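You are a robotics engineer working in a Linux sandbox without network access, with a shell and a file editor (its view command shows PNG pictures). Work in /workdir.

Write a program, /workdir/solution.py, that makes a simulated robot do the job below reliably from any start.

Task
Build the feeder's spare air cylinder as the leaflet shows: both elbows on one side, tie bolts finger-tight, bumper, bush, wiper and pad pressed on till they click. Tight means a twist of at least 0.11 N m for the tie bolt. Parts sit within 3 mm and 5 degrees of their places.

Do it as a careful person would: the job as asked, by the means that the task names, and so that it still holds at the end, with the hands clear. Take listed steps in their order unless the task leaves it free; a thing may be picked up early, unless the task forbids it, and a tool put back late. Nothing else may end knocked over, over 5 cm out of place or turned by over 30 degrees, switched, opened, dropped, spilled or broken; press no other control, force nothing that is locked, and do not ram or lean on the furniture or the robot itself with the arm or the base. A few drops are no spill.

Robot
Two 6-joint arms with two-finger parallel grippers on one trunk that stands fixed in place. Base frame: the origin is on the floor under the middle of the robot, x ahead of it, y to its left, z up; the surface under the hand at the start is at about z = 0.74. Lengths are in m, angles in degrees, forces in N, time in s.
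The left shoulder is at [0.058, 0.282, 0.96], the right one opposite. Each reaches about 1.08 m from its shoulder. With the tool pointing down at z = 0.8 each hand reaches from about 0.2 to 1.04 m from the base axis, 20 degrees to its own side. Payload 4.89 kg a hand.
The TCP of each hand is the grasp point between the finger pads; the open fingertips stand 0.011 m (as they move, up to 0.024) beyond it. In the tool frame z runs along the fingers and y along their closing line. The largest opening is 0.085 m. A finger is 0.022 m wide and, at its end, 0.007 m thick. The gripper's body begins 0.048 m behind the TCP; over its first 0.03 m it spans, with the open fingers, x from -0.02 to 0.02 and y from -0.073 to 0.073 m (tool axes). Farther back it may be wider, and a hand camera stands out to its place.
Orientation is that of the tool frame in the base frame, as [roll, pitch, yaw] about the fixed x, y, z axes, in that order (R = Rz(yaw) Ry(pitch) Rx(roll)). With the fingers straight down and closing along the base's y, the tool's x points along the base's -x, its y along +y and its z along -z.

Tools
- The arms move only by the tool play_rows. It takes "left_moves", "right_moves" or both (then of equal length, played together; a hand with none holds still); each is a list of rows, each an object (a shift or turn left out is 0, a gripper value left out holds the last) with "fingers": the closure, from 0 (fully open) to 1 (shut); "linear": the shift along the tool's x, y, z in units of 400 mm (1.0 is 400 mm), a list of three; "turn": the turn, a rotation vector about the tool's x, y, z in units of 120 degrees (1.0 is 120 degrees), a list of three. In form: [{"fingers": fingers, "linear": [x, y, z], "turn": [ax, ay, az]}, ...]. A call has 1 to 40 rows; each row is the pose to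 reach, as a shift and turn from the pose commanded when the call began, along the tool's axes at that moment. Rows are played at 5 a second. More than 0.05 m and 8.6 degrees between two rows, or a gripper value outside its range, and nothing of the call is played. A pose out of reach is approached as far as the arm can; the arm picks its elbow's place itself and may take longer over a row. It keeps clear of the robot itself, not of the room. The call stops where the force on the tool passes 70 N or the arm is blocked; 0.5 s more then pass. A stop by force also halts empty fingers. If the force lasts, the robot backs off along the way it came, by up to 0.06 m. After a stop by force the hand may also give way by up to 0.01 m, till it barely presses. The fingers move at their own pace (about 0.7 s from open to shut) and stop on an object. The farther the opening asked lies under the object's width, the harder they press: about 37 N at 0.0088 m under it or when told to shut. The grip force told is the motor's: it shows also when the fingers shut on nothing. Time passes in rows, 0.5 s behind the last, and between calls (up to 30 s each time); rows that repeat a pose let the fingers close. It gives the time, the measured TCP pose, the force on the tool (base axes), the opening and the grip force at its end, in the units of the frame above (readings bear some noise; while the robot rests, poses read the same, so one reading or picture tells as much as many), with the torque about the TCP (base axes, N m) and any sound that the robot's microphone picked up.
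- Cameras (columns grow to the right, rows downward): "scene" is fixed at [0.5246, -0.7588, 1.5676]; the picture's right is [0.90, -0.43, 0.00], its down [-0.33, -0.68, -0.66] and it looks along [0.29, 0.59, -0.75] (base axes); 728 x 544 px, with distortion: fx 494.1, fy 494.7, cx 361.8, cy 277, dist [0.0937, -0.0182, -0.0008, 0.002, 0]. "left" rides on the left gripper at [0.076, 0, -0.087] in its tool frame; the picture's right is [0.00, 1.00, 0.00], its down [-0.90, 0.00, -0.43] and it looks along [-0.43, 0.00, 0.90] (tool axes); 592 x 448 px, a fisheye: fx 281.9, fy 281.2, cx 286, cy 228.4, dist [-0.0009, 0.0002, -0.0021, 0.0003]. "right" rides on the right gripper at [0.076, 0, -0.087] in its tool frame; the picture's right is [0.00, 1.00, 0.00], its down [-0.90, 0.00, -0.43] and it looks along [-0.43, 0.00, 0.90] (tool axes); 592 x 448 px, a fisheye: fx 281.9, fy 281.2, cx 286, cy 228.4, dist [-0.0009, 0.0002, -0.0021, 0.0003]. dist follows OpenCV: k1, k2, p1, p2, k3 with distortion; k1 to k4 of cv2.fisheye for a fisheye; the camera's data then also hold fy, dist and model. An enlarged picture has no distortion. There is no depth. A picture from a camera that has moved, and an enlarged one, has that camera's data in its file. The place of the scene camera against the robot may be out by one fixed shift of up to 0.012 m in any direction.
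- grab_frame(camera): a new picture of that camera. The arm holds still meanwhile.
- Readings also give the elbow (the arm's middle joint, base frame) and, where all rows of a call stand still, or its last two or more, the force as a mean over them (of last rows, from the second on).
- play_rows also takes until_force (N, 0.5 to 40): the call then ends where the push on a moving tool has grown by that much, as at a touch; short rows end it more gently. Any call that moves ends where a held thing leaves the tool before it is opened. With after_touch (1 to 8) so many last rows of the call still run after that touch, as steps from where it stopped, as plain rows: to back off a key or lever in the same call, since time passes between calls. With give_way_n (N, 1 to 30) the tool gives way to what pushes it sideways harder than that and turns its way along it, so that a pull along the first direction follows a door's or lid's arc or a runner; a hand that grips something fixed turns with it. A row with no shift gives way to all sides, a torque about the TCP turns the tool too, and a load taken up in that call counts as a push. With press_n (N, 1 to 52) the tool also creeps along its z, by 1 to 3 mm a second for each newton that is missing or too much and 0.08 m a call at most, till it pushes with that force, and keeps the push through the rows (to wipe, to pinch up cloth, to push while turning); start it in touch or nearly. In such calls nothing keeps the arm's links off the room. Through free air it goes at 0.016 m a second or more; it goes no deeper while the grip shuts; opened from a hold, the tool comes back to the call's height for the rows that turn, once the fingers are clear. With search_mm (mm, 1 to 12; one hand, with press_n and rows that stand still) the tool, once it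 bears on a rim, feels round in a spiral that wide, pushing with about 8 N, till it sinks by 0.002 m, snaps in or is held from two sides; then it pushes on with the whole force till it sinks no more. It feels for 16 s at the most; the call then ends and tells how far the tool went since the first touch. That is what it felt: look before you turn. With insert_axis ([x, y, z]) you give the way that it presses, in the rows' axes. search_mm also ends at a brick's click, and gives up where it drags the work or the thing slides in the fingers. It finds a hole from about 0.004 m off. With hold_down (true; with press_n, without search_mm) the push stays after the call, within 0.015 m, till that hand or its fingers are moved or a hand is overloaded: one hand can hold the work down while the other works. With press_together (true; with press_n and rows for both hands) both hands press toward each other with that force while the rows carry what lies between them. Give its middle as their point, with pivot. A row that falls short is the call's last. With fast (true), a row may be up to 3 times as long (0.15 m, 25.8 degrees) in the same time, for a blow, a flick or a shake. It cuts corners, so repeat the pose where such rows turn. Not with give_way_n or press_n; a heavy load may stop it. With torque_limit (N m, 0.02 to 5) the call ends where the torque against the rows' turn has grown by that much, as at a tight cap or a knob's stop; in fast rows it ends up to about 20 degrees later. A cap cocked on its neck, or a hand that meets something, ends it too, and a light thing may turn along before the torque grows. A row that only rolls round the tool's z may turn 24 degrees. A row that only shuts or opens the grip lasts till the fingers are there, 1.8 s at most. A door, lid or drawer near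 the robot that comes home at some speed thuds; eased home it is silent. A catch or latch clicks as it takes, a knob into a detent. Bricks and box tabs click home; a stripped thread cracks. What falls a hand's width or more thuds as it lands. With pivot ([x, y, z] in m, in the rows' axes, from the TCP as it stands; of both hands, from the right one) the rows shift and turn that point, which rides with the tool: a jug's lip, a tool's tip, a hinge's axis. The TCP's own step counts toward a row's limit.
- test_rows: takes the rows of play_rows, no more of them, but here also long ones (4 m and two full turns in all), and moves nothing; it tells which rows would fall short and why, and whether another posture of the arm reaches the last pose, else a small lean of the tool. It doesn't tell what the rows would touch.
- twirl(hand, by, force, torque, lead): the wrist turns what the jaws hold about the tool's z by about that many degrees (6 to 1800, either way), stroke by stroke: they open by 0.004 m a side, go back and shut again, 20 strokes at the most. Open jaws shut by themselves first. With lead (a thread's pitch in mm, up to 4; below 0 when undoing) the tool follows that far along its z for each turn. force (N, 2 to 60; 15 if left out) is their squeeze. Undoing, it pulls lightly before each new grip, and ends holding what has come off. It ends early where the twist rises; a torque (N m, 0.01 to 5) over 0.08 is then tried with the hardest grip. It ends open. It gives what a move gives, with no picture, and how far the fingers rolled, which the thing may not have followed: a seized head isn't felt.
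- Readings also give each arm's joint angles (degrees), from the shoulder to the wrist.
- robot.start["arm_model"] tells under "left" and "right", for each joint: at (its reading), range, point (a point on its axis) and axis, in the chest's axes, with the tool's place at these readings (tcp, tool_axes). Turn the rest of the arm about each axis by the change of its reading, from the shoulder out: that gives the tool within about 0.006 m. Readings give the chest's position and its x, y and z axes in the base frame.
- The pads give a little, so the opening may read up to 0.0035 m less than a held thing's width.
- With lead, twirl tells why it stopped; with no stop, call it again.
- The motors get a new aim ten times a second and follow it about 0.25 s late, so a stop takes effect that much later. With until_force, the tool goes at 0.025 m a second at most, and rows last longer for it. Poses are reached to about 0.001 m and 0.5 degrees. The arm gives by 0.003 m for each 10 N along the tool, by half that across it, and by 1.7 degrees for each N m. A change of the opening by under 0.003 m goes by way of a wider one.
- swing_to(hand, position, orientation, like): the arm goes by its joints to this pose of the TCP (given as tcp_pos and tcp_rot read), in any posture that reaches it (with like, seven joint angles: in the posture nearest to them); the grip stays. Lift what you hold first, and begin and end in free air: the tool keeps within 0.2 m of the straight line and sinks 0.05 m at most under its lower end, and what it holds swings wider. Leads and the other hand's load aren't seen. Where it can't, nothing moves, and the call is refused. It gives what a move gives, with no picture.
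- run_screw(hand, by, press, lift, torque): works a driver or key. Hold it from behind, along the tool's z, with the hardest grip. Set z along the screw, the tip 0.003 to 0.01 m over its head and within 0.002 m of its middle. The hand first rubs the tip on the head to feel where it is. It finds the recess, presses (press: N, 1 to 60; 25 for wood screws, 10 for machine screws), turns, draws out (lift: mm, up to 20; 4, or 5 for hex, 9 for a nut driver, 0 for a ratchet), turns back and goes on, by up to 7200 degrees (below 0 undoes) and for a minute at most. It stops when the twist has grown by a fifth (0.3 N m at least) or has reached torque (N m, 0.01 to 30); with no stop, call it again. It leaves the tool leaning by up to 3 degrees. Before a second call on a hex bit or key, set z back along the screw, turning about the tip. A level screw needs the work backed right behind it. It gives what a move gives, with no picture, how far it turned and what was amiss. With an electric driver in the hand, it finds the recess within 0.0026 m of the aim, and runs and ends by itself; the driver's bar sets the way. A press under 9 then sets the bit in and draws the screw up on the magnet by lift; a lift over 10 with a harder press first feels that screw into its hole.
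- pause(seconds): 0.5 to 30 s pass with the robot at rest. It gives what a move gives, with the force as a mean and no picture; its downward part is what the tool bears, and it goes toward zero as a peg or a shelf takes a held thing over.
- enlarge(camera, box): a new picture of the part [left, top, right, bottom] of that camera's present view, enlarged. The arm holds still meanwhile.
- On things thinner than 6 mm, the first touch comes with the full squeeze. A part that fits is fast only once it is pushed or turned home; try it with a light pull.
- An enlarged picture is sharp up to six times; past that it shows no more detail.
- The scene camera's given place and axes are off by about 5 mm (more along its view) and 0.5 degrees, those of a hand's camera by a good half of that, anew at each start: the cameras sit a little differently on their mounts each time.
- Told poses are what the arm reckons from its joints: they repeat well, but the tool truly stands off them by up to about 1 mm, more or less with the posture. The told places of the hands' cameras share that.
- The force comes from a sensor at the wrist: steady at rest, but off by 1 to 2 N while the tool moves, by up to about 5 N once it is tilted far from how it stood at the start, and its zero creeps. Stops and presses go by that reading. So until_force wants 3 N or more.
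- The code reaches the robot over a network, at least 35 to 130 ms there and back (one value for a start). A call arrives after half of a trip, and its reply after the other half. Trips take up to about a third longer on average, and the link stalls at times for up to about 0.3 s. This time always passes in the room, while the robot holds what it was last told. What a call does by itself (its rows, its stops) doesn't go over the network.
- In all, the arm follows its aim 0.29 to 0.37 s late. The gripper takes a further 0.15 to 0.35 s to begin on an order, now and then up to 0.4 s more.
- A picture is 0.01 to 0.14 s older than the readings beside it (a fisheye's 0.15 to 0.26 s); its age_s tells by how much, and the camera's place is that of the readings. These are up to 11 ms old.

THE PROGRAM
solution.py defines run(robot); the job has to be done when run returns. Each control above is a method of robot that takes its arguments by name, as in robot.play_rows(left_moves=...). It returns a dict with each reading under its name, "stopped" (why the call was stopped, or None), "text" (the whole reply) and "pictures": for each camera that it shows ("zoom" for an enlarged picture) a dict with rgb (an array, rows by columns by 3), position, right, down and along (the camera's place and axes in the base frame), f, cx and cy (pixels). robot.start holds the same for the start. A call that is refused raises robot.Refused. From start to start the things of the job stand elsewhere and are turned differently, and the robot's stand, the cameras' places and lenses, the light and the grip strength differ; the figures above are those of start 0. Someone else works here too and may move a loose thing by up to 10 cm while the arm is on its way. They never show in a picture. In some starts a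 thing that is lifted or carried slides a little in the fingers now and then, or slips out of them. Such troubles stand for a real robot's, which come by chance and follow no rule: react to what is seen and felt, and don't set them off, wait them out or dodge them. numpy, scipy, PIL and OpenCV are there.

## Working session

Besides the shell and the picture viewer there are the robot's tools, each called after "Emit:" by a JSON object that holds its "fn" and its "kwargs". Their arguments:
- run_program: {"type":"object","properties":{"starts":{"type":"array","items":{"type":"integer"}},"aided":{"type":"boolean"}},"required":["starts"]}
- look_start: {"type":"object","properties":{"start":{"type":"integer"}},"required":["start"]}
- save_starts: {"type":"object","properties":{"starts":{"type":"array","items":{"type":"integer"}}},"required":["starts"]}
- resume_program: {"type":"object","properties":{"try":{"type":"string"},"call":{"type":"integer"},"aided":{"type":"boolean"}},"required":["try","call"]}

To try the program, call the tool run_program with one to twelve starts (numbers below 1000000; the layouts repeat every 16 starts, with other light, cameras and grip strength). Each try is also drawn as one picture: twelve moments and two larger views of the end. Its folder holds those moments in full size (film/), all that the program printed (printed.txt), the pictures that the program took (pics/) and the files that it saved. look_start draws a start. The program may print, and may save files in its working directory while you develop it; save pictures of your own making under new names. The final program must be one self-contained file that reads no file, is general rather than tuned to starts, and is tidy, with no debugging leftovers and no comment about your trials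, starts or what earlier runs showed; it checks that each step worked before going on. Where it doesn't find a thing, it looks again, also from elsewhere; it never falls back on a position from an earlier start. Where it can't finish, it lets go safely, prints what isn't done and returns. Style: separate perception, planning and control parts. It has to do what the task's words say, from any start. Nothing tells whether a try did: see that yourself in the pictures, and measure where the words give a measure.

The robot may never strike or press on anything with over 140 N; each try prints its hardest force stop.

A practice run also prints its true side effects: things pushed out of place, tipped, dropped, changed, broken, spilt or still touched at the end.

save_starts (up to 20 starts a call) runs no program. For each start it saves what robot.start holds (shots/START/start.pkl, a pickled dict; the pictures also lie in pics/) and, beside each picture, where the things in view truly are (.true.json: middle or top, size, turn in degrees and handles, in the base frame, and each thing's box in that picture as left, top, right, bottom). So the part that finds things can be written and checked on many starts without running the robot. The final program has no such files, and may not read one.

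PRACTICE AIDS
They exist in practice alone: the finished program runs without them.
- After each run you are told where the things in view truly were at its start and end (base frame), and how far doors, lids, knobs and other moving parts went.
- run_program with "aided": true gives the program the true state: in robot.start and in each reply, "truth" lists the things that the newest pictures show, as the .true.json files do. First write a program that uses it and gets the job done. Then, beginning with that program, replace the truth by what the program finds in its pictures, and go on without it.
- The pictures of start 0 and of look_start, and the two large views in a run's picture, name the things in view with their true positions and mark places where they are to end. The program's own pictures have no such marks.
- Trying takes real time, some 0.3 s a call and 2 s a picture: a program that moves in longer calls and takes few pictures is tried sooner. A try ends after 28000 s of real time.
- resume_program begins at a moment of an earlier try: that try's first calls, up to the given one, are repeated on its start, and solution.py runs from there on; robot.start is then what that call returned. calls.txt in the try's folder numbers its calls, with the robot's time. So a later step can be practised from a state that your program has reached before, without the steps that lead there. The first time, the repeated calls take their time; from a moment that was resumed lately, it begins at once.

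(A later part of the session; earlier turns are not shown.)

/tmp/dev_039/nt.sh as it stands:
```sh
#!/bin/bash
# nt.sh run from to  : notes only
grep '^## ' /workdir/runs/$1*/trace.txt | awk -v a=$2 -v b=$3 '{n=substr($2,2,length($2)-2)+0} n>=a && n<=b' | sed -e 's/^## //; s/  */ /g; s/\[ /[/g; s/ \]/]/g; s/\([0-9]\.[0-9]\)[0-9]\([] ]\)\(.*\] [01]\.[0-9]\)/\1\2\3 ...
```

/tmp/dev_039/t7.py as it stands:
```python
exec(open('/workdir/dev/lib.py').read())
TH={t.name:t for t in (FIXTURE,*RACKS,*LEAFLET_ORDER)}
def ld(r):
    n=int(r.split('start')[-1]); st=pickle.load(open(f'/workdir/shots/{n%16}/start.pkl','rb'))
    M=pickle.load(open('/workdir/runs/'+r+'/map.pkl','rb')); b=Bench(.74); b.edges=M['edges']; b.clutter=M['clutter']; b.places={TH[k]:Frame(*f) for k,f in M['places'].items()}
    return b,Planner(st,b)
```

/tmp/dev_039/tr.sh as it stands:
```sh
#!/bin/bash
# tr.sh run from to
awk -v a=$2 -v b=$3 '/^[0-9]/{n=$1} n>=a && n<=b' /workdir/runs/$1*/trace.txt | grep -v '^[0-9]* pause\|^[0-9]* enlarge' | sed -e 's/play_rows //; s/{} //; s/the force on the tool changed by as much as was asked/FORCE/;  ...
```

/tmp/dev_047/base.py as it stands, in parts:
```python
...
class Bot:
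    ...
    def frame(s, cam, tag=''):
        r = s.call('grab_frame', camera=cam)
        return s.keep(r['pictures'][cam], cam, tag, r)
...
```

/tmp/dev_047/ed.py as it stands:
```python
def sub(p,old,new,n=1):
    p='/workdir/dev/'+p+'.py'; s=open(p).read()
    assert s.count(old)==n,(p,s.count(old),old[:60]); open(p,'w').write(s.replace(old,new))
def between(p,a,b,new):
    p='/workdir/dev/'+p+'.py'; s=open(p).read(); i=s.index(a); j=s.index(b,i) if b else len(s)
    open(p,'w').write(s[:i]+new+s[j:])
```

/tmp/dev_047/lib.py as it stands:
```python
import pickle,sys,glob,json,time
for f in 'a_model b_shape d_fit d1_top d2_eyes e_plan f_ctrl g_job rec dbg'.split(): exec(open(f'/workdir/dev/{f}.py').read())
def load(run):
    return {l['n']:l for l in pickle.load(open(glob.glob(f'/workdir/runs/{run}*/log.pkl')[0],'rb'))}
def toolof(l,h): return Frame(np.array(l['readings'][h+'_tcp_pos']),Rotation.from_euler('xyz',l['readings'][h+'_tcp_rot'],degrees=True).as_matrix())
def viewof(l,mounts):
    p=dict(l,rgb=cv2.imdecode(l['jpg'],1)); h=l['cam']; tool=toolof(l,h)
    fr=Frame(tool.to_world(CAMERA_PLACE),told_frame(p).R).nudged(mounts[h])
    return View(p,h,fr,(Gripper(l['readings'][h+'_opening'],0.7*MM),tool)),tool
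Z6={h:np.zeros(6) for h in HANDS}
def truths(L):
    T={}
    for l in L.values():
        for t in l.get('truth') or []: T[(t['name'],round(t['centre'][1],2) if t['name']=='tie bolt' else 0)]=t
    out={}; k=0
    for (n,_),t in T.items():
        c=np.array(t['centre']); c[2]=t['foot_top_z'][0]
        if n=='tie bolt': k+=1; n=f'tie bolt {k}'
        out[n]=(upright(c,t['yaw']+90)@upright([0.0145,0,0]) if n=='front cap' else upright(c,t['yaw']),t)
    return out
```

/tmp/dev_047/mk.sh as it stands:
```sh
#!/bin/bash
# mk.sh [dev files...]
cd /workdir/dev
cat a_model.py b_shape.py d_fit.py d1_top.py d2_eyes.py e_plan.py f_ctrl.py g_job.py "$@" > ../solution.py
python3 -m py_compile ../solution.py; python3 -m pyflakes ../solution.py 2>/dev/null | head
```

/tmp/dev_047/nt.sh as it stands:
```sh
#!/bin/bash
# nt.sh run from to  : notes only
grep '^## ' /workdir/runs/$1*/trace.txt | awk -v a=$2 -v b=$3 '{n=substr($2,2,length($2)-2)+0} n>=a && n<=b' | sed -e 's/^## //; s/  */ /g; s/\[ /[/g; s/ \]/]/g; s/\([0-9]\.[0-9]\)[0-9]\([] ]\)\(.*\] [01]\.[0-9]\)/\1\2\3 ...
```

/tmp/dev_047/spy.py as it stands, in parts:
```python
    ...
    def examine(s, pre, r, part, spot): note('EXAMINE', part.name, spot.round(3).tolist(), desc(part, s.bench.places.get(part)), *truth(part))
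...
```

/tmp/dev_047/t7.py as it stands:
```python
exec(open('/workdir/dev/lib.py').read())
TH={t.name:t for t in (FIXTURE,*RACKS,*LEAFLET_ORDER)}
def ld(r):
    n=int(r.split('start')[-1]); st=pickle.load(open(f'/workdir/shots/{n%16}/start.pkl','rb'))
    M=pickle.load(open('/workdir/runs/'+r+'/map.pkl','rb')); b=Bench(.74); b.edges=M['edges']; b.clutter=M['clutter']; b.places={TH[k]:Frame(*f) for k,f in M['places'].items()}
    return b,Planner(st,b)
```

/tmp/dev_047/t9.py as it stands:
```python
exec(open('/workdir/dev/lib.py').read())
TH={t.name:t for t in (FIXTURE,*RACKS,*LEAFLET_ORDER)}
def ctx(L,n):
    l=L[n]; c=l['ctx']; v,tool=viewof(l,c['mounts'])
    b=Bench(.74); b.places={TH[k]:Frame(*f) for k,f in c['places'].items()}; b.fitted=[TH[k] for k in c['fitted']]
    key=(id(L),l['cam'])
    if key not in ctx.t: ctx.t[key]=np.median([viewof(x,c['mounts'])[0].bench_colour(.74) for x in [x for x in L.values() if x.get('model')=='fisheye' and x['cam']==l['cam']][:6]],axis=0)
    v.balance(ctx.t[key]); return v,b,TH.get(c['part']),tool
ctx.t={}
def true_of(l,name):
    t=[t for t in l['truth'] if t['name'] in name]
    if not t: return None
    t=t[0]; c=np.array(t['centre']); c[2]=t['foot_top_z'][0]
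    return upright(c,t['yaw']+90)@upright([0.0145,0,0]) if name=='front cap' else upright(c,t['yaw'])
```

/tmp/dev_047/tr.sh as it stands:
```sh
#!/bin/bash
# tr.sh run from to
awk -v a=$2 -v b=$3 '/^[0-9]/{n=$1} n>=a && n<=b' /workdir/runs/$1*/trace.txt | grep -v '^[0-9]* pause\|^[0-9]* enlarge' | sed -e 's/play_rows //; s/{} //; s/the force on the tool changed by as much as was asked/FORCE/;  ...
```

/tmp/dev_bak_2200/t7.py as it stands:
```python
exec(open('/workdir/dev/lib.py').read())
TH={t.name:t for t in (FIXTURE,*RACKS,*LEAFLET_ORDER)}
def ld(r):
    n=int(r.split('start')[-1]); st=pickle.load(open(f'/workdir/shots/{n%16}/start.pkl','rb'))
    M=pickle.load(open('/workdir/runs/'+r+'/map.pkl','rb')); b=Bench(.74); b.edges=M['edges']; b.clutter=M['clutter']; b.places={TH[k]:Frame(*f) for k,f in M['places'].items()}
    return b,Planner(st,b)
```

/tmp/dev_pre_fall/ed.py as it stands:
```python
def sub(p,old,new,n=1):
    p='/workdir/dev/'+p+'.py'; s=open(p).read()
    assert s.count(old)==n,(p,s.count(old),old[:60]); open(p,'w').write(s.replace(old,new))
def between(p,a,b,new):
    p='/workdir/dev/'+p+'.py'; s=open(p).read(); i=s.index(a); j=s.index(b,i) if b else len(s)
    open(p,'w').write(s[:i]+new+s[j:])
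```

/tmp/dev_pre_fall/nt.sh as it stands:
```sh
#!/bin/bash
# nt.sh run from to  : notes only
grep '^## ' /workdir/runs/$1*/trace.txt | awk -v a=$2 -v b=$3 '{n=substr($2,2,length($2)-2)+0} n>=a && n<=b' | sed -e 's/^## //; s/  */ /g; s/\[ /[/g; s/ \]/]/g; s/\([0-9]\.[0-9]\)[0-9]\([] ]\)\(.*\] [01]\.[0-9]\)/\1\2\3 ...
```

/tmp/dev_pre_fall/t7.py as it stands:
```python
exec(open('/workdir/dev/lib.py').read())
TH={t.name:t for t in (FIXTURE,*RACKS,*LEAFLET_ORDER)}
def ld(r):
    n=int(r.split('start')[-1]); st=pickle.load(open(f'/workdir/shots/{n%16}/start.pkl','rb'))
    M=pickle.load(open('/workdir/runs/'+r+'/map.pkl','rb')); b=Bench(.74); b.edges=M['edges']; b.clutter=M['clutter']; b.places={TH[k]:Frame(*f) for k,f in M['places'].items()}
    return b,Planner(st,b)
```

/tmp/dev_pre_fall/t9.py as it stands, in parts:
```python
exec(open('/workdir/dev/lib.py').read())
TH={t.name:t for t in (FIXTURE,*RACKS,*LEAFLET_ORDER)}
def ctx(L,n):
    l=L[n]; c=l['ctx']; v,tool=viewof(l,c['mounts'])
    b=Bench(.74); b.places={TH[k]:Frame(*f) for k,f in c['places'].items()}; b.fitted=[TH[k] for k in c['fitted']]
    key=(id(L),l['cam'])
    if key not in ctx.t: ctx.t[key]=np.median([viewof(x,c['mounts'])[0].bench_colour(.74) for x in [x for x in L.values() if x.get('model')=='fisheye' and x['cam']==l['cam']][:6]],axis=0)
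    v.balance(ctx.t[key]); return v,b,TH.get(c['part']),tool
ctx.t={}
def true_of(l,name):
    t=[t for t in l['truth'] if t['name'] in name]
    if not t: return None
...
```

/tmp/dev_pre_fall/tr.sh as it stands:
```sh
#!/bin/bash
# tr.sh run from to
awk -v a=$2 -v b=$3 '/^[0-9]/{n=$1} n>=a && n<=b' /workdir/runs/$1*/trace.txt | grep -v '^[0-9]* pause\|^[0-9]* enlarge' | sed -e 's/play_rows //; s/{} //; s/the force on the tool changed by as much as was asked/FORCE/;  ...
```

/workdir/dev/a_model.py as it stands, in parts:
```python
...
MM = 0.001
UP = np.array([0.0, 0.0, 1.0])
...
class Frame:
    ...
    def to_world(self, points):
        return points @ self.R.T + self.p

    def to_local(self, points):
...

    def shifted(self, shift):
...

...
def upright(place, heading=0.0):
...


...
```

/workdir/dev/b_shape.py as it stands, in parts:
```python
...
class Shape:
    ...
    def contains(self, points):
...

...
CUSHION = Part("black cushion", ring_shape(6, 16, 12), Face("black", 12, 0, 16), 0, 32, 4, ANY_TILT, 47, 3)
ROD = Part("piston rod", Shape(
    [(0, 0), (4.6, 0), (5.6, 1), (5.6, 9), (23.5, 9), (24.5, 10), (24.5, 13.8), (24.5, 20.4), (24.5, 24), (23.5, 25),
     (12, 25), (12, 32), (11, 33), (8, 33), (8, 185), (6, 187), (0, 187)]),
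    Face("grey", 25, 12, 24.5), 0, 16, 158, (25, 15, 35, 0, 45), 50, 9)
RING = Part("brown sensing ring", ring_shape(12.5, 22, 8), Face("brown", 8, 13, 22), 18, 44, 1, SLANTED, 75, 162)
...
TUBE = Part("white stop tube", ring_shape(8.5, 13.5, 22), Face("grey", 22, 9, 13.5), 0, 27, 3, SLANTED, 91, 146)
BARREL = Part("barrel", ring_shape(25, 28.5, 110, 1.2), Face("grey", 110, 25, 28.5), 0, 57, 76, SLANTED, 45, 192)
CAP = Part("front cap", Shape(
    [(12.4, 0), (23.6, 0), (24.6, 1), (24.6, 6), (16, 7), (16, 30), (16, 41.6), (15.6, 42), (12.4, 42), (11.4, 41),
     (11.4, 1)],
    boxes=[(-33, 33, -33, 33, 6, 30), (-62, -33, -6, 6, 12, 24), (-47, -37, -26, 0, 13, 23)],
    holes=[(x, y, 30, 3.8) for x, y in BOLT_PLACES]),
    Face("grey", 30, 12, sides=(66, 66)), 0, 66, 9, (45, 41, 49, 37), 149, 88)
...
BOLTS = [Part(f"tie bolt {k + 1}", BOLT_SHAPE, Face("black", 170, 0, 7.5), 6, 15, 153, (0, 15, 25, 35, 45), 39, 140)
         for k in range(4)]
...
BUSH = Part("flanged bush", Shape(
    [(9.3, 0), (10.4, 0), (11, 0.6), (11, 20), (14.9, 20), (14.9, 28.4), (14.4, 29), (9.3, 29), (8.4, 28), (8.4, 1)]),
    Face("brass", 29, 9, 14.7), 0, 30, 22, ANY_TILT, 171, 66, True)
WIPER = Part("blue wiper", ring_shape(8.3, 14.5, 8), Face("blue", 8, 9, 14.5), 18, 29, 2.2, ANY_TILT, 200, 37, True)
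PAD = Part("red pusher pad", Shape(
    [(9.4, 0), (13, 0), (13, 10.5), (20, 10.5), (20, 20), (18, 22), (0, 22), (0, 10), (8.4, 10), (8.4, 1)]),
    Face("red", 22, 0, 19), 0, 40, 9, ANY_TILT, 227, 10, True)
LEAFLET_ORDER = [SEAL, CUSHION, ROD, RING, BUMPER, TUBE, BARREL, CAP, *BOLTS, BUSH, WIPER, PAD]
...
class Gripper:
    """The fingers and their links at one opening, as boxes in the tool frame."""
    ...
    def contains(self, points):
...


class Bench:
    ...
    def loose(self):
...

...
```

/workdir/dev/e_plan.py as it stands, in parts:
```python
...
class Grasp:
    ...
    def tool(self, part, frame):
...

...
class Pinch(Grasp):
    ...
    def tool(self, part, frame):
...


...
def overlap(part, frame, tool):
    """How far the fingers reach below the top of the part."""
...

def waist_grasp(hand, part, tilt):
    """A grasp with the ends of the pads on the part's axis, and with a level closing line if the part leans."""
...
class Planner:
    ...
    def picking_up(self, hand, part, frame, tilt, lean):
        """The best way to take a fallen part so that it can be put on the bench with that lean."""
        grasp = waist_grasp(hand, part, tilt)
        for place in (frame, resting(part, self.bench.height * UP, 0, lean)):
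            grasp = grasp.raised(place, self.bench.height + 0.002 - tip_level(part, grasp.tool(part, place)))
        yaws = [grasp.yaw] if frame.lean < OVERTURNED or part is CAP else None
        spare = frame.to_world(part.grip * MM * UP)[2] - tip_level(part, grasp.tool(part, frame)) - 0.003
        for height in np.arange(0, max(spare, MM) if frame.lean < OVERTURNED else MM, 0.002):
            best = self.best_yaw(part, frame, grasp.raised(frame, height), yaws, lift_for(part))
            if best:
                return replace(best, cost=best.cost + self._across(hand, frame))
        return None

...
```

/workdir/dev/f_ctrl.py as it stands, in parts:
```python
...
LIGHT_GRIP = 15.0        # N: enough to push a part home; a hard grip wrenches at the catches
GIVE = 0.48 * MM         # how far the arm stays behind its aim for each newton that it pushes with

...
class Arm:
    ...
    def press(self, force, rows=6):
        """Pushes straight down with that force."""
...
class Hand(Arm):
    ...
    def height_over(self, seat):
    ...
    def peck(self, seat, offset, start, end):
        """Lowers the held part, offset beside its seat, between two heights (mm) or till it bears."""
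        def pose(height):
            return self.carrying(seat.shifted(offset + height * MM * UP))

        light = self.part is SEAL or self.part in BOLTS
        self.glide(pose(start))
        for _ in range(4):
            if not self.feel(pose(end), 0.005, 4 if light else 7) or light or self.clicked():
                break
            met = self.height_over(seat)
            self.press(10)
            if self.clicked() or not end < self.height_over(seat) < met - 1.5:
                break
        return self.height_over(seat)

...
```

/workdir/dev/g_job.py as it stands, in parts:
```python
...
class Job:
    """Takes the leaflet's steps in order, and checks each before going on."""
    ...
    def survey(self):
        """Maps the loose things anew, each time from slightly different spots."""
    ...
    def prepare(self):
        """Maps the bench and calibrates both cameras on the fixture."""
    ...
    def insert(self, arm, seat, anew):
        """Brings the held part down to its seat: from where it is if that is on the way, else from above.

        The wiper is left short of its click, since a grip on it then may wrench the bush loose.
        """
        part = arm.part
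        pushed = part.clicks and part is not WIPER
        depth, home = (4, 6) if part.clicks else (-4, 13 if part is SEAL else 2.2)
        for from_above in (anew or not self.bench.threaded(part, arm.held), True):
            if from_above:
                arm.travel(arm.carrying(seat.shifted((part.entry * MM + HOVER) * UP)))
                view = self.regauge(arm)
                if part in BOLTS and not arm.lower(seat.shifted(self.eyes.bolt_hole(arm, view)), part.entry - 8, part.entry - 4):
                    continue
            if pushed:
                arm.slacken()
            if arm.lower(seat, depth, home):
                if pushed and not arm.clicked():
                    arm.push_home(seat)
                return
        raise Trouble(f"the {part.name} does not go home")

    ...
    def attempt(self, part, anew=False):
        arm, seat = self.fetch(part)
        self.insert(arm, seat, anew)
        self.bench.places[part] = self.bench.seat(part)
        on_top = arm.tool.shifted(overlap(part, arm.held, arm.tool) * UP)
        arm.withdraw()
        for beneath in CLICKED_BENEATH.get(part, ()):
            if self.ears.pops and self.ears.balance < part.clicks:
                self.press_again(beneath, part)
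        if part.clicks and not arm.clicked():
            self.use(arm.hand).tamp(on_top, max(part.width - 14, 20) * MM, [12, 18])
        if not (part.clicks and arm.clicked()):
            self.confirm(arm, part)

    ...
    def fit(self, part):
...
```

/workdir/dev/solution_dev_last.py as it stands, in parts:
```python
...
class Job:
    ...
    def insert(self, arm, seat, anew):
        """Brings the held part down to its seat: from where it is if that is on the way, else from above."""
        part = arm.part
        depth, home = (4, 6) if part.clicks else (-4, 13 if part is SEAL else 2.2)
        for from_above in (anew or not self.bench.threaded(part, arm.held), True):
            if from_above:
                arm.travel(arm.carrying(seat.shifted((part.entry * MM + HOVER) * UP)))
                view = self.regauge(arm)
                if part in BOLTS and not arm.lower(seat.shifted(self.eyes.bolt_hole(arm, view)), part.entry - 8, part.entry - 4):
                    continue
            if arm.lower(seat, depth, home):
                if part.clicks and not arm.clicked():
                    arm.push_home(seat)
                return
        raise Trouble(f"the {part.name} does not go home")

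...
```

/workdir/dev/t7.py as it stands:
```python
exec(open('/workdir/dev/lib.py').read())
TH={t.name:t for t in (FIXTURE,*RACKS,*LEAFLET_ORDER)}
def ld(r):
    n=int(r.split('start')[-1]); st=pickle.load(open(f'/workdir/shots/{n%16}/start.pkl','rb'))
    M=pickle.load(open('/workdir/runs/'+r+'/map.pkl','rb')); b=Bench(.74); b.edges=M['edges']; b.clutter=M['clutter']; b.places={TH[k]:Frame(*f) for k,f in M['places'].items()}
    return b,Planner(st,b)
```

```bash
cd /workdir; grep -n "pop\|snap" runs/047_start114/trace.txt | cut -c1-330; dev/tr.sh 047_start114 975 1010 190 | grep -v "camera"; dev/tr.sh 047_start115 256 266 240; dev/nt.sh 047_start115 211 330 150
```

```text
197:174 play_rows {'until_force': 11} l n=14 t=337.0 [0.6668, 0.0622, 0.8485] [179.7, 45.1, 164.7] F[-0.4, -0.2, 0.0] T[-0.01, -0.04, 0.06] o=0.0386 g=13.9 heard: snap | stopped in row 14 (left hand): the force on the tool changed by as much as was asked; the commanded pose now lies on the row's line, as far along as the tool go
1024:958 play_rows {'until_force': 11} r n=15 t=1775.0 [0.6746, 0.0597, 0.956] [179.4, 0.9, 179.7] F[2.1, 0.7, 9.1] T[0.0, -0.02, -0.03] o=0.0293 g=16.8 heard: snap
1048:980 play_rows {'press_n': 10} l n=6 t=1814.0 [0.6744, 0.0603, 0.9651] [-179.5, -0.1, 179.9] F[-1.8, 5.4, 9.4] T[-0.1, -0.11, -0.01] o=0.0289 g=27.1 heard: snap, pop
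1057:988 play_rows {} l n=1 t=1827.5 [0.6747, 0.0607, 0.9564] [179.8, -0.3, 179.5] F[-3.4, 4.2, -0.2] T[-0.1, -0.04, -0.02] o=0.0293 g=16.3 heard: snap
1082:1010 play_rows {'until_force': 11} r n=15 t=1869.0 [0.6749, 0.0596, 0.9987] [179.9, 0.6, -150.0] F[-0.1, 0.2, 0.7] T[0.06, -0.07, 0.01] o=0.0398 g=16.9 heard: snap | stopped in row 15 (right hand): the force on the tool changed by as much as was asked; the commanded pose now lies on the row's line, as far along as the tool 
## [975]  hand [-0.  0. -0.] d=[ 0.76 -0.28 -0.  ] r=[ 0.31 -0.69  0.  ] 1.0 0.92
976 l n=1 t=1806.3 [0.6748, 0.0592, 1.0199] [-179.5, -0.4, -180.0] F[-0.8, 0.8, -0.9] T[-0.12, -0.12, 0.01] o=0.0289 g=26.9 
977 {'uf': 7} l n=11 t=1808.3 [0.6752, 0.0599, 0.9989] [-179.5, -0.4, -180.0] F[-1.5, 1.0, -0.4] T[-0.04, -0.16, 0.02] o=0.0289 g=26.7 stopped in row 7: FORCE
978 {'press_n': 10} l n=6 t=1810.2 [0.6747, 0.0599, 0.9934] [-179.6, -0.3, -180.0] F[-0.7, 3.7, 1.6] T[-0.03, -0.08, 0.01] o=0.0289 g=26.9 
979 {'uf': 7} l n=5 t=1812.1 [0.6747, 0.0599, 0.9748] [-179.5, -0.4, 179.9] F[-0.7, 1.7, -2.5] T[-0.11, -0.1, -0.01] o=0.0289 g=26.7 stopped in row 5: FORCE
980 {'press_n': 10} l n=6 t=1814.0 [0.6744, 0.0603, 0.9651] [-179.5, -0.1, 179.9] F[-1.8, 5.4, 9.4] T[-0.1, -0.11, -0.01] o=0.0289 g=27.1 heard: snap, pop
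## [980]   peck [0. 0.] d=[-0.06  0.6  -0.3 ] r=[-0.02 -0.39  0.11] [-1.8, 5.4, 9.4] 0
981 l n=2 t=1815.1 [0.6745, 0.0602, 0.9652] [-179.6, -0.2, 180.0] F[-0.6, 4.1, 3.5] T[-0.04, -0.16, 0.0] o=0.0289 g=26.8 
982 l n=1 t=1817.0 [0.6745, 0.0604, 0.9652] [-179.5, -0.3, -180.0] F[-1.2, 0.5, -0.7] T[-0.09, -0.18, 0.0] o=0.0367 g=0.1 
983 l n=2 t=1818.1 [0.6746, 0.0592, 0.9934] [-179.5, -0.3, -180.0] F[-0.3, 0.5, -1.6] T[-0.07, -0.05, -0.01] o=0.0367 g=0.1 
984 l n=1 t=1821.4 [0.6747, 0.0592, 0.9934] [-179.6, -0.8, -180.0] F[-0.6, 0.3, -1.2] T[-0.06, -0.09, 0.0] o=0.0402 g=0.1 
985 l n=5 t=1823.2 [0.6751, 0.0588, 1.0402] [-179.9, -0.1, 180.0] F[-0.8, 0.2, -2.0] T[-0.03, -0.13, -0.01] o=0.0402 g=0.0 
986 l n=4 t=1824.7 [0.6747, 0.059, 0.9714] [180.0, -0.1, 180.0] F[-0.9, 0.9, -0.8] T[-0.12, -0.14, 0.01] o=0.0402 g=0.0 
987 {'uf': 4.5} l n=4 t=1826.2 [0.6747, 0.0588, 0.9562] [-180.0, -0.1, 179.6] F[-0.4, 0.1, -1.0] T[-0.01, -0.08, 0.01] o=0.0402 g=0.0 
988 l n=1 t=1827.5 [0.6747, 0.0607, 0.9564] [179.8, -0.3, 179.5] F[-3.4, 4.2, -0.2] T[-0.1, -0.04, -0.02] o=0.0293 g=16.3 heard: snap
989 {'uf': 11} l n=12 t=1830.5 [0.6753, 0.0605, 0.9542] [179.6, 0.0, 179.5] F[0.0, 3.2, 0.1] T[-0.08, -0.05, 0.0] o=0.0293 g=15.8 stopped in row 12: FORCE
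990 l n=1 t=1831.8 [0.6748, 0.0593, 0.9542] [-179.9, -0.1, 179.5] F[-0.8, 0.6, -0.7] T[-0.1, -0.12, 0.0] o=0.0398 g=0.1 
991 l n=5 t=1833.5 [0.675, 0.0592, 1.0382] [-179.9, -0.1, 179.5] F[-1.3, 0.3, -1.8] T[-0.06, -0.2, -0.01] o=0.0398 g=0.1 
992 l n=14 t=1837.1 [0.3603, 0.3001, 1.1001] [-179.9, -0.3, 179.9] F[-0.7, 0.6, -1.1] T[-0.07, -0.13, 0.0] o=0.0398 g=0.1 
993 r n=16 t=1841.1 [0.5086, -0.0117, 1.0895] [-179.9, -0.2, 179.8] F[-0.1, -0.2, 0.2] T[0.03, -0.04, 0.01] o=0.0374 g=0.0 
996 r n=1 t=1844.0 [0.5087, -0.0119, 1.0896] [-179.9, -0.1, 179.8] F[0.4, 0.2, -0.1] T[-0.04, 0.05, 0.01] o=0.0534 g=0.0 
997 r n=14 t=1847.5 [0.5284, -0.012, 0.8122] [-180.0, -0.2, -150.0] F[0.0, -0.2, -0.1] T[0.01, -0.01, 0.02] o=0.0534 g=0.1 
## [999]  seen red pusher pad r [30. -0. -0.] d=[1.99 1.53 0.3 ] r=[-0.  0. -0.] 1.0
1000 r n=1 t=1850.0 [0.5301, -0.0109, 0.7927] [-180.0, -0.2, -150.0] F[-0.2, -0.4, -0.2] T[0.05, -0.03, 0.01] o=0.0534 g=0.0 
1001 {'uf': 4.5} r n=6 t=1851.9 [0.5303, -0.0109, 0.7718] [-180.0, -0.2, -150.0] F[0.1, 0.2, 0.2] T[-0.05, 0.01, 0.04] o=0.0534 g=0.1 
1002 r n=1 t=1854.1 [0.5303, -0.0109, 0.7719] [-180.0, -0.2, -150.0] F[0.4, -0.5, 0.1] T[0.04, 0.05, 0.03] o=0.0398 g=27.0 
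1003 {'uf': 12} r n=8 t=1856.4 [0.53, -0.0111, 0.8069] [-180.0, -0.2, -150.0] F[0.1, 0.1, -0.9] T[-0.03, 0.0, 0.01] o=0.0398 g=27.0 
1004 r n=14 t=1860.0 [0.6745, 0.0586, 1.0274] [-180.0, -0.2, -150.0] F[-0.4, -0.2, 0.0] T[0.02, -0.06, 0.01] o=0.0398 g=26.7 
## [1006]  hand [30. -0. -0.] d=[0.05 0.13 0.2 ] r=[-0.21  0.27  0.  ] 0.94 0.98
1007 r n=1 t=1862.8 [0.6745, 0.0586, 1.0271] [-180.0, -0.2, -150.0] F[-0.2, -0.7, -0.2] T[0.08, -0.03, 0.02] o=0.0398 g=16.4 
1008 r n=1 t=1863.7 [0.6745, 0.0586, 1.0269] [179.9, 0.5, -150.0] F[0.2, -0.8, -0.6] T[0.11, 0.02, 0.02] o=0.0398 g=16.7 
1009 {'uf': 7} r n=5 t=1865.4 [0.6747, 0.0586, 1.0028] [179.9, 0.6, -150.0] F[0.3, -0.3, 0.1] T[0.09, 0.05, 0.03] o=0.0398 g=16.5 
## [1009]   peck [0. 0.] d=[ 0.12 -0.5   4.34] r=[ 0.28 -0.37  0.11] [0.3, -0.3, 0.1] 0
1010 {'uf': 11} r n=15 t=1869.0 [0.6749, 0.0596, 0.9987] [179.9, 0.6, -150.0] F[-0.1, 0.2, 0.7] T[0.06, -0.07, 0.01] o=0.0398 g=16.9 heard: snap | stopped in row 15: FORCE
257 l n=9 t=506.8 [0.5735, 0.307, 0.835] [179.8, 0.1, 80.0] F[-0.2, 0.3, 0.4] T[-0.04, -0.03, 0.01] o=0.0853 g=0.0 
## [259] EXAMINE barrel [0.574, 0.31, 0.768] mid=[0.575, 0.31, 0.768] lean=90 head=95
## [259] DETOUR barrel mid=[0.575, 0.31, 0.768] lean=90 head=95 -> ('l', 180, -150, np.float64(0.1), 'mid=[0.552, 0.246, 0.768] lean=90 head=-180')
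260 l n=1 t=539.2 [0.5736, 0.3071, 0.835] [179.8, 0.1, 80.1] F[-0.3, -0.4, 0.3] T[0.07, -0.04, 0.0] o=0.0683 g=0.2 
261 l n=12 t=542.4 [0.5726, 0.3398, 0.8437] [-179.7, -60.1, 94.9] F[-1.6, 0.5, 2.2] T[-0.29, -0.14, -0.25] o=0.0683 g=0.1 
## [263]  seen barrel l [-85. -60.  -0.] d=[-0.39 -0.24 -0.36] r=[-0.04 -0.    0.  ] 1.0
264 l n=1 t=544.5 [0.5721, 0.3389, 0.8247] [-179.7, -60.1, 94.9] F[-1.5, 0.8, 2.6] T[-0.37, -0.14, -0.22] o=0.0683 g=0.1 
265 {'uf': 4.5} l n=13 t=547.6 [0.5728, 0.3391, 0.7822] [-179.7, -60.0, 94.9] F[-1.6, 0.7, 2.4] T[-0.33, -0.15, -0.25] o=0.0683 g=0.1 stopped in row 13: FORCE
## [265] PRINT Trying again: the fingers met something on their way down.
266 l n=25 t=553.4 [0.5691, 0.241, 1.0907] [-179.8, 0.2, -180.0] F[-0.4, 0.2, 0.7] T[-0.01, -0.04, -0.02] o=0.0683 g=0.0 
[211] PRINT Trying again: the barrel left the fingers.
[216] placed d=[-4.0 -0.58 -0.44] r=[0.12 -1.03 -0.01] 0.25 clicks 0
[219] placed d=[-0.3 0.67 -5.17] r=[0.31 1.19 0.02] 0.24 clicks 0
[240] survey missing ['barrel'] changed []
[259] EXAMINE barrel [0.574, 0.31, 0.768] mid=[0.575, 0.31, 0.768] lean=90 head=95
[259] DETOUR barrel mid=[0.575, 0.31, 0.768] lean=90 head=95 -> ('l', 180, -150, np.float64(0.1), 'mid=[0.552, 0.246, 0.768] lean=90 head=-180')
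[263] seen barrel l [-85. -60. -0.] d=[-0.3 -0.24 -0.36] r=[-0.04 -0. 0.] 1.0
[265] PRINT Trying again: the fingers met something on their way down.
[285] survey missing [] changed []
[304] EXAMINE barrel [0.575, 0.31, 0.768] mid=[0.577, 0.31, 0.768] lean=90 head=-85
[304] DETOUR barrel mid=[0.577, 0.31, 0.768] lean=90 head=-85 -> ('l', 0, 30, np.float64(0.0), 'mid=[0.552, 0.246, 0.795] lean=0 head=-0')
[308] seen barrel l [-85. -60. 0.] d=[-0.2 0.43 0.12] r=[0.01 -0. -0.] 0.98
[316] peck [0. 0.] d=[0.33 -0.25 -0.05] r=[-0.03 -0.24 0.01] [-1.0, 0.1, 6.6] 0
[323] seen barrel l [-0. 45. -0.] d=[-0.5 -0.47 0.04] r=[0. 0. -0.03] 0.99
[330] hand [-15. 45. 0.] d=[-0. -0.2 -0.1] r=[-0. -0.3 -0.] 0.96 0.81
```

```bash
cd /workdir; cat > /tmp/v.py <<'EOF'
exec(open('/workdir/dev/t7.py').read())
for part in (CUSHION,ROD,RING,TUBE,BARREL,CAP,BOLTS[0],BUSH,PAD):
    out=[]
    for tilt in range(-165,181,15):
        g=waist_grasp('left',part,tilt); tool=g.tool(part,upright([0,0,0])); loc=tool.to_local(part.shape.skin)
        n=[int(Gripper(o,-m).contains(loc).sum()) for o,m in ((g.opening,0),(g.opening,.003))]
        if n[0]: out.append((tilt,*n))
    print(part.name,out)
EOF
python3 /tmp/v.py
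```

```text
black cushion []
piston rod [(-165, 165, 72), (-150, 75, 24), (-135, 2, 0), (-15, 49, 20), (0, 151, 120), (15, 49, 20), (135, 2, 0), (150, 75, 24), (165, 165, 72), (180, 200, 90)]
brown sensing ring []
white stop tube []
barrel [(-165, 406, 318), (-150, 163, 86), (-135, 1, 0), (135, 1, 0), (150, 163, 86), (165, 406, 318), (180, 412, 298)]
front cap [(-120, 4, 0), (-105, 28, 15), (-90, 28, 12), (-75, 4, 0), (75, 4, 0), (90, 28, 8), (105, 28, 10), (120, 4, 0)]
tie bolt 1 [(-165, 14, 0), (165, 14, 0), (180, 61, 20)]
flanged bush []
red pusher pad []
```

```bash
cd /workdir; cat > /tmp/e.py <<'EOF'
exec(open('/workdir/dev/ed.py').read())
sub('e_plan','''        grasp = waist_grasp(hand, part, tilt)
        for place in (frame,''','''        grasp = waist_grasp(hand, part, tilt)
        if Gripper(grasp.opening, -0.003).contains(grasp.tool(part, frame).to_local(frame.to_world(part.shape.skin))).any():
            return None
        for place in (frame,''')
sub('f_ctrl','''            met = self.height_over(seat)
            self.press(10)
''','''            met = self.height_over(seat)
            if self.part is WIPER and met < WIPER_LEFT:
                break
            self.press(10)
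''')
sub('f_ctrl','''GIVE = 0.48''','''WIPER_LEFT = 16          # mm over its seat from where the wiper is tamped; a grip on it may wrench the bush loose
GIVE = 0.48''')
sub('g_job','''        """Brings the held part down to its seat: from where it is if that is on the way, else from above.

        The wiper is left short of its click, since a grip on it then may wrench the bush loose.
        """
''','''        """Brings the held part down to its seat: from where it is if that is on the way, else from above."""
''')
sub('g_job','''depth, home = (4, 6) if part.clicks else''','''depth, home = (4, 6 if pushed else WIPER_LEFT) if part.clicks else''')
sub('g_job','''on_top = arm.tool.shifted(overlap(part, arm.held, arm.tool) * UP)''','''on_top = arm.tool.shifted((overlap(part, arm.held, arm.tool) + (5 - arm.height_over(seat)) * MM) * UP)''')
EOF
python3 /tmp/e.py; grep -n "peck(" dev/f_ctrl.py dev/g_job.py; for s in 112 113 115 116; do grep -A9 "peck" runs/047_start$s/trace.txt | grep -B8 "press_n': 12" | tail -9 | cut -c1-175; echo; done
```

```text
dev/f_ctrl.py:226:    def peck(self, seat, offset, start, end):
dev/f_ctrl.py:247:        stuck = self.peck(seat, offset, self.height_over(seat), depth)
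dev/f_ctrl.py:253:            height = self.peck(seat, beside, stuck + 3, depth)
dev/g_job.py:184:            arm.peck(frame, np.zeros(3), 20, -4)
```

```bash
cd /workdir; cat dev/mkres2.py dev/x6.py
```

```text
# mkres2.py RUN:CALL ... : res_state.py for several resume points (map of the first ctx picture after CALL)
import sys,os,re
args=sys.argv[1:]
exec(open('/workdir/dev/t9.py').read())
SS={}
for a in args:
    r,n0=a.split(':'); n0=int(n0)
    L=load(r); n=min(k for k in L if k>=n0 and 'ctx' in L[k]); c=L[n]['ctx']
    M=pickle.load(open(f'/workdir/runs/{r}/map.pkl','rb'))
    t=float([l for l in open(f'/workdir/runs/{r}/calls.txt') if l.startswith(f'{n0} ')][0].split()[1])
    teals={h:[viewof(x,c['mounts'])[0].bench_colour(.74).tolist() for x in [x for x in L.values() if x.get('model')=='fisheye' and x['cam']==h][:6]] for h in HANDS}
    pics={h:{k:v for k,v in [x for x in L.values() if x.get('model')=='fisheye' and x['cam']==h][0].items() if k in ('f','fy','cx','cy','model','dist')} for h in HANDS}
    SS[t]=dict(mounts={h:m.tolist() for h,m in c['mounts'].items()},places={k:(p.tolist(),R.tolist()) for k,(p,R) in c['places'].items()},fitted=c['fitted'],edges=M['edges'].tolist(),clutter=M['clutter'][::2].round(3).tolist(),teals=teals,pics=json.loads(json.dumps(pics,default=lambda a:np.array(a).tolist())))
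    print(a,t,'ctx',n,c['kind'],c['part'],len(c['fitted']))
open('/workdir/dev/res_state.py','w').write(f'''

STATES={SS!r}
TH={{t.name:t for t in (FIXTURE,*RACKS,*LEAFLET_ORDER)}}
def _prepare(s):
    STATE=STATES[min(STATES,key=lambda t:abs(t-s.eyes.robot.start['t']))]
    b=s.bench; b.edges=np.array(STATE['edges']); b.clutter=np.array(STATE['clutter']); b.places={{TH[k]:Frame(np.array(p),np.array(R)) for k,(p,R) in STATE['places'].items()}}
    b.fitted={{TH[k] for k in STATE['fitted']}}; s.eyes.mounts={{h:np.array(m) for h,m in STATE['mounts'].items()}}; s.eyes.teals={{h:[np.array(t,np.float32) for t in v] for h,v in STATE['teals'].items()}}; s.surveys=1
    s.eyes.robot.start['pictures']={{h:dict(p,rgb=np.zeros((448,592,3))) for h,p in STATE['pics'].items()}}
Job.prepare=_prepare
''')


VARIANT = 'T'
def _show(R, n0):
    import re
    for l in open('trace.txt').read().split('\n'):
        m = re.search(r'^(\d+) play_rows (\{.*?\}) (.) n=(\d+) t=\S+ (\[.*?\]) (\[.*?\]) F(\[.*?\]) T(\[.*?\]) o=(\S+) g=(\S+)(.*)', l)
        if m and int(m[1]) >= n0: print(m[2][2:3] + m[2][-3:-1], m[5], m[7], m[10], *re.findall('snap|pop|stopped', m[11]))
_push = Hand.push_home
def _build(s):
    s.prepare(); R = s.eyes.robot; N = []
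    def push(a, seat):
        N.append(R.n)
        if VARIANT != 'T' or a.part is not WIPER: _push(a, seat)
    Hand.push_home = push
    s.fit(WIPER)
    _show(R, N[0]); print('clicks', s.ears.clicks, 'pops', s.ears.pops)
Job.build = _build
Job.leave = lambda s: None
```

```bash
cd /workdir; python3 dev/mkres2.py 047_start122:242; cat > dev/x8.py <<'EOF'


def _build(s):
    s.prepare(); s.first_survey = s.survey(); s.examine(ROD, np.array([0.662, 0.094, 0.764]))
    for part in LEAFLET_ORDER[2:5]: s.fit(part)
Job.build = _build
EOF
dev/mk.sh rec.py res_state.py x8.py spy.py
```

```text
047_start122:242 530.4 ctx 242 examine piston rod 2
```

Emit:
{"fn": "resume_program", "kwargs": {"try": "047_start122", "call": 242}}

```text
start 122: the program ran to its end; ended at 872 s after 140 calls; force stops 0; side effects: none; picture: runs/050_start122/film.png
truly, at the start (base frame, m): green seal middle [0.587, 0.269, 0.76], turned -83.0 degrees; black cushion middle [0.62, -0.121, 0.746], turned -127.0 degrees; piston rod middle [0.672, 0.429, 0.833], turned -103.0 degrees; brown sensing ring middle [0.597, 0.189, 0.762], turned -83.0 degrees; white stop tube middle [0.854, 0.02, 0.751], turned 25.0 degrees; barrel middle [0.751, -0.274, 0.795], turned 109.0 degrees; front cap middle [0.52, -0.369, 0.761], turned -12.0 degrees; orange bumper middle [0.606, 0.12, 0.762], turned -83.0 degrees; flanged bush middle [0.987, -0.206, 0.754], turned 6.0 degrees; blue wiper middle [0.613, 0.06, 0.762], turned -83.0 degrees; red pusher pad middle [0.877, -0.302, 0.751], turned -102.0 degrees; tie bolt middle [0.842, -0.069, 0.831], turned -117.0 degrees; tie bolt middle [0.822, -0.11, 0.831], turned -117.0 degrees; tie bolt middle [0.802, -0.15, 0.831], turned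 -117.0 degrees; tie bolt middle [0.782, -0.19, 0.831], turned -117.0 degrees; peg board middle [0.6, 0.169, 0.751], turned -83.0 degrees
truly, at the end (base frame, m): green seal middle [0.725, -0.041, 0.782], turned -74.0 degrees; piston rod middle [0.725, -0.04, 0.883], turned 49.0 degrees; brown sensing ring middle [0.725, -0.04, 0.819], turned -83.0 degrees; white stop tube middle [0.854, 0.02, 0.751], turned 25.0 degrees; barrel middle [0.751, -0.274, 0.795], turned 109.0 degrees; front cap middle [0.52, -0.369, 0.761], turned -12.0 degrees; orange bumper middle [0.725, -0.04, 0.827], turned -83.0 degrees; flanged bush middle [0.987, -0.206, 0.754], turned 6.0 degrees; blue wiper middle [0.611, 0.06, 0.762], turned -84.0 degrees; red pusher pad middle [0.877, -0.302, 0.751], turned -102.0 degrees; tie bolt middle [0.842, -0.069, 0.831], turned -117.0 degrees; tie bolt middle [0.822, -0.11, 0.831], turned -117.0 degrees; tie bolt middle [0.802, -0.15, 0.831], turned -117.0 degrees; tie bolt middle [0.782, -0.19, 0.831], turned -117.0 degrees; peg board middle [0.598, 0.17, 0.751], turned -84.0 degrees
[139] Not done: the white stop tube is not fitted; the barrel is not fitted; the front cap is not fitted; the tie bolt 1 is not fitted; the tie bolt 2 is not fitted; the tie bolt 3 is not fitted; the tie bolt 4 is not fitted; the flanged bush is not fitted; the blue wiper is not fitted; the red pusher pad is not fitted.
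[140] calls 140 real 463 cpu 146
```

```bash
cd /workdir; grep -l "has not clicked" runs/04*/printed.txt; grep -h "EXAMINE \(blue\|orange\)" runs/04[1-4]*/trace.txt | grep -v None | cut -c1-190 | head -20; grep -H "EXAMINE \(blue\|orange\)" runs/04[1-4]*/trace.txt | grep -v None | cut -d: -f1 | uniq -c
```

```text
runs/041_start20/printed.txt
## [259] EXAMINE orange bumper [0.709, 0.183, 0.762] mid=[0.71, 0.184, 0.762] lean=0 head=-49 ([0.71, 0.183, 0.762], 0)
## [619] EXAMINE blue wiper [0.872, 0.101, 0.744] mid=[0.873, 0.102, 0.744] lean=0 head=-104 ([0.872, 0.101, 0.744], 180)
## [209] EXAMINE orange bumper [0.712, 0.126, 0.762] mid=[0.713, 0.126, 0.762] lean=0 head=154 ([0.714, 0.126, 0.762], 0)
      2 runs/041_start20/trace.txt
      1 runs/041_start23/trace.txt
```

```bash
cd /workdir; cut -c1-150 runs/041_start20/printed.txt | tail -14; dev/nt.sh 041_start20 619 700 170 | head -24; grep -n "snap\|pop" runs/041_start20/trace.txt | sed 's/T\[.*o=/ o=/' | cut -c1-200; cat > /tmp/v.py <<'EOF'
exec(open('/workdir/dev/t7.py').read())
L=load('041_start20')
a=[l for n,l in L.items() if l.get('ctx',{}).get('part')=='blue wiper']
print([(l['n'],l['ctx']['kind']) for l in a])
def im(l):
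    i=cv2.imdecode(l['jpg'],1)[...,::-1]; h,w=i.shape[:2]; m=min(h,w)*.38
    return cv2.resize(i[int(h/2-m):int(h/2+m),int(w/2-m):int(w/2+m)],(400,400))
up=[l for l in a if l['ctx']['kind']=='standing']; ex=[l for l in a if l['ctx']['kind']=='examine']
cv2.imwrite('pics/m.png',np.hstack([im(up[0]),im(up[1]),im(ex[0]),im(ex[1])]))
EOF
rm -f pics/m.png; python3 /tmp/v.py
```

```text
[218] Trying again: the orange bumper left the fingers.
[336] Trying again: the front cap was dropped by the harness.
[578] Trying again: the blue wiper was dropped by the harness.
[645] Trying again: the blue wiper has not clicked.
[668] Trying again: the blue wiper has not clicked.
[690] Trying again: the blue wiper has not clicked.
[712] Trying again: the blue wiper has not clicked.
[712] GAVE UP the blue wiper could not be fitted
[738] press_again the fingers did not get the flanged bush
[738] pressed again flanged bush 0 0
[744] press_again the fingers did not get the blue wiper
[744] pressed again blue wiper 0 0
[745] Not done: the blue wiper is not fitted.
[746] calls 746 real 2031 cpu 292
[619] EXAMINE blue wiper [0.872, 0.101, 0.744] mid=[0.873, 0.102, 0.744] lean=0 head=-104 ([0.872, 0.101, 0.744], 180)
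[623] seen blue wiper l [-14. 0. 0.] d=[0.0 -0.21 0.07] r=[0. 0. -0.01] 0.99 ([0.872, 0.101, 0.744], 0.74, 180)
[630] hand [-0. -0. -0.] d=[0.0 0.37 0.1] r=[1. -0.26 -0.] 1.0 0.97
[633] peck [0. 0.] d=[-0.16 0.1 3.93] r=[-0.1 -0.16 -0.01] [-0.3, 0.4, 0.7] 0
[645] placed d=[0.0 -0.04 0.97] r=[-0.21 -0.09 0.] 0.96 clicks 0 ([0.775, -0.04, 0.944], 0.94, 180)
[645] PRINT Trying again: the blue wiper has not clicked.
[650] seen blue wiper r [-0. -0. -0.] d=[-0.2 -0.41 0.41] r=[-0. 0. -0.] 0.98 ([0.775, -0.04, 0.944], 0.94, 180)
[656] peck [0. 0.] d=[-0.07 0.22 3.51] r=[-0. 0. -0.] [0.4, 0.5, 0.9] 0
[668] placed d=[0.0 -0.07 0.8] r=[-0. -0.19 -0.] 0.96 clicks 0 ([0.775, -0.04, 0.944], 0.94, 180)
[668] PRINT Trying again: the blue wiper has not clicked.
[672] seen blue wiper r [-0. -0. 0.] d=[0.0 -0.13 0.49] r=[0. 0. -0.01] 0.97 ([0.775, -0.04, 0.944], 0.94, 180)
[678] peck [0. 0.] d=[0.26 0.02 3.99] r=[0. 0. -0.01] [0.2, -0.3, 0.4] 0
[690] placed d=[0.0 -0.11 1.03] r=[0.01 -0.14 -0.] 0.96 clicks 0 ([0.775, -0.04, 0.944], 0.94, 180)
[690] PRINT Trying again: the blue wiper has not clicked.
[694] seen blue wiper r [-0. -0. 0.] d=[0. -0.0 0.45] r=[0. 0. -0.] 0.97 ([0.775, -0.04, 0.944], 0.94, 180)
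[700] peck [0. 0.] d=[0.04 0.06 3.55] r=[0. -0.1 -0.] [-0.4, -0.3, 0.3] 0
305:274 play_rows {'until_force': 11} l n=14 t=586.7 [0.7665, -0.0384, 0.847] [-179.4, 45.5, 165.4] F[1.0, 0.1, 0.9]  o=0.0391 g=14.3 heard: snap | stopped in row 14 (left hand): the force on the tool
643:561 play_rows {'until_force': 11} r n=15 t=1192.6 [0.7753, -0.0402, 0.954] [180.0, 0.5, 179.6] F[0.2, -0.4, 1.4]  o=0.0293 g=16.9 heard: snap | stopped in row 15 (right hand): the force on the too
838:730 play_rows {'until_force': 11} r n=15 t=1498.0 [0.7748, -0.0406, 0.9989] [179.7, 0.3, -165.0] F[0.5, 0.0, 1.8]  o=0.0399 g=16.9 heard: snap | stopped in row 15 (right hand): the force on the to
[(571, 'standing'), (604, 'examine'), (607, 'examine'), (610, 'examine'), (613, 'examine'), (616, 'examine'), (619, 'examine'), (623, 'standing'), (630, 'in_hand'), (645, 'at_seat'), (650, 'standing'), (668, 'at_seat'), (672, 'standing'), (690, 'at_seat'), (694, 'standing'), (712, 'at_seat')]
```

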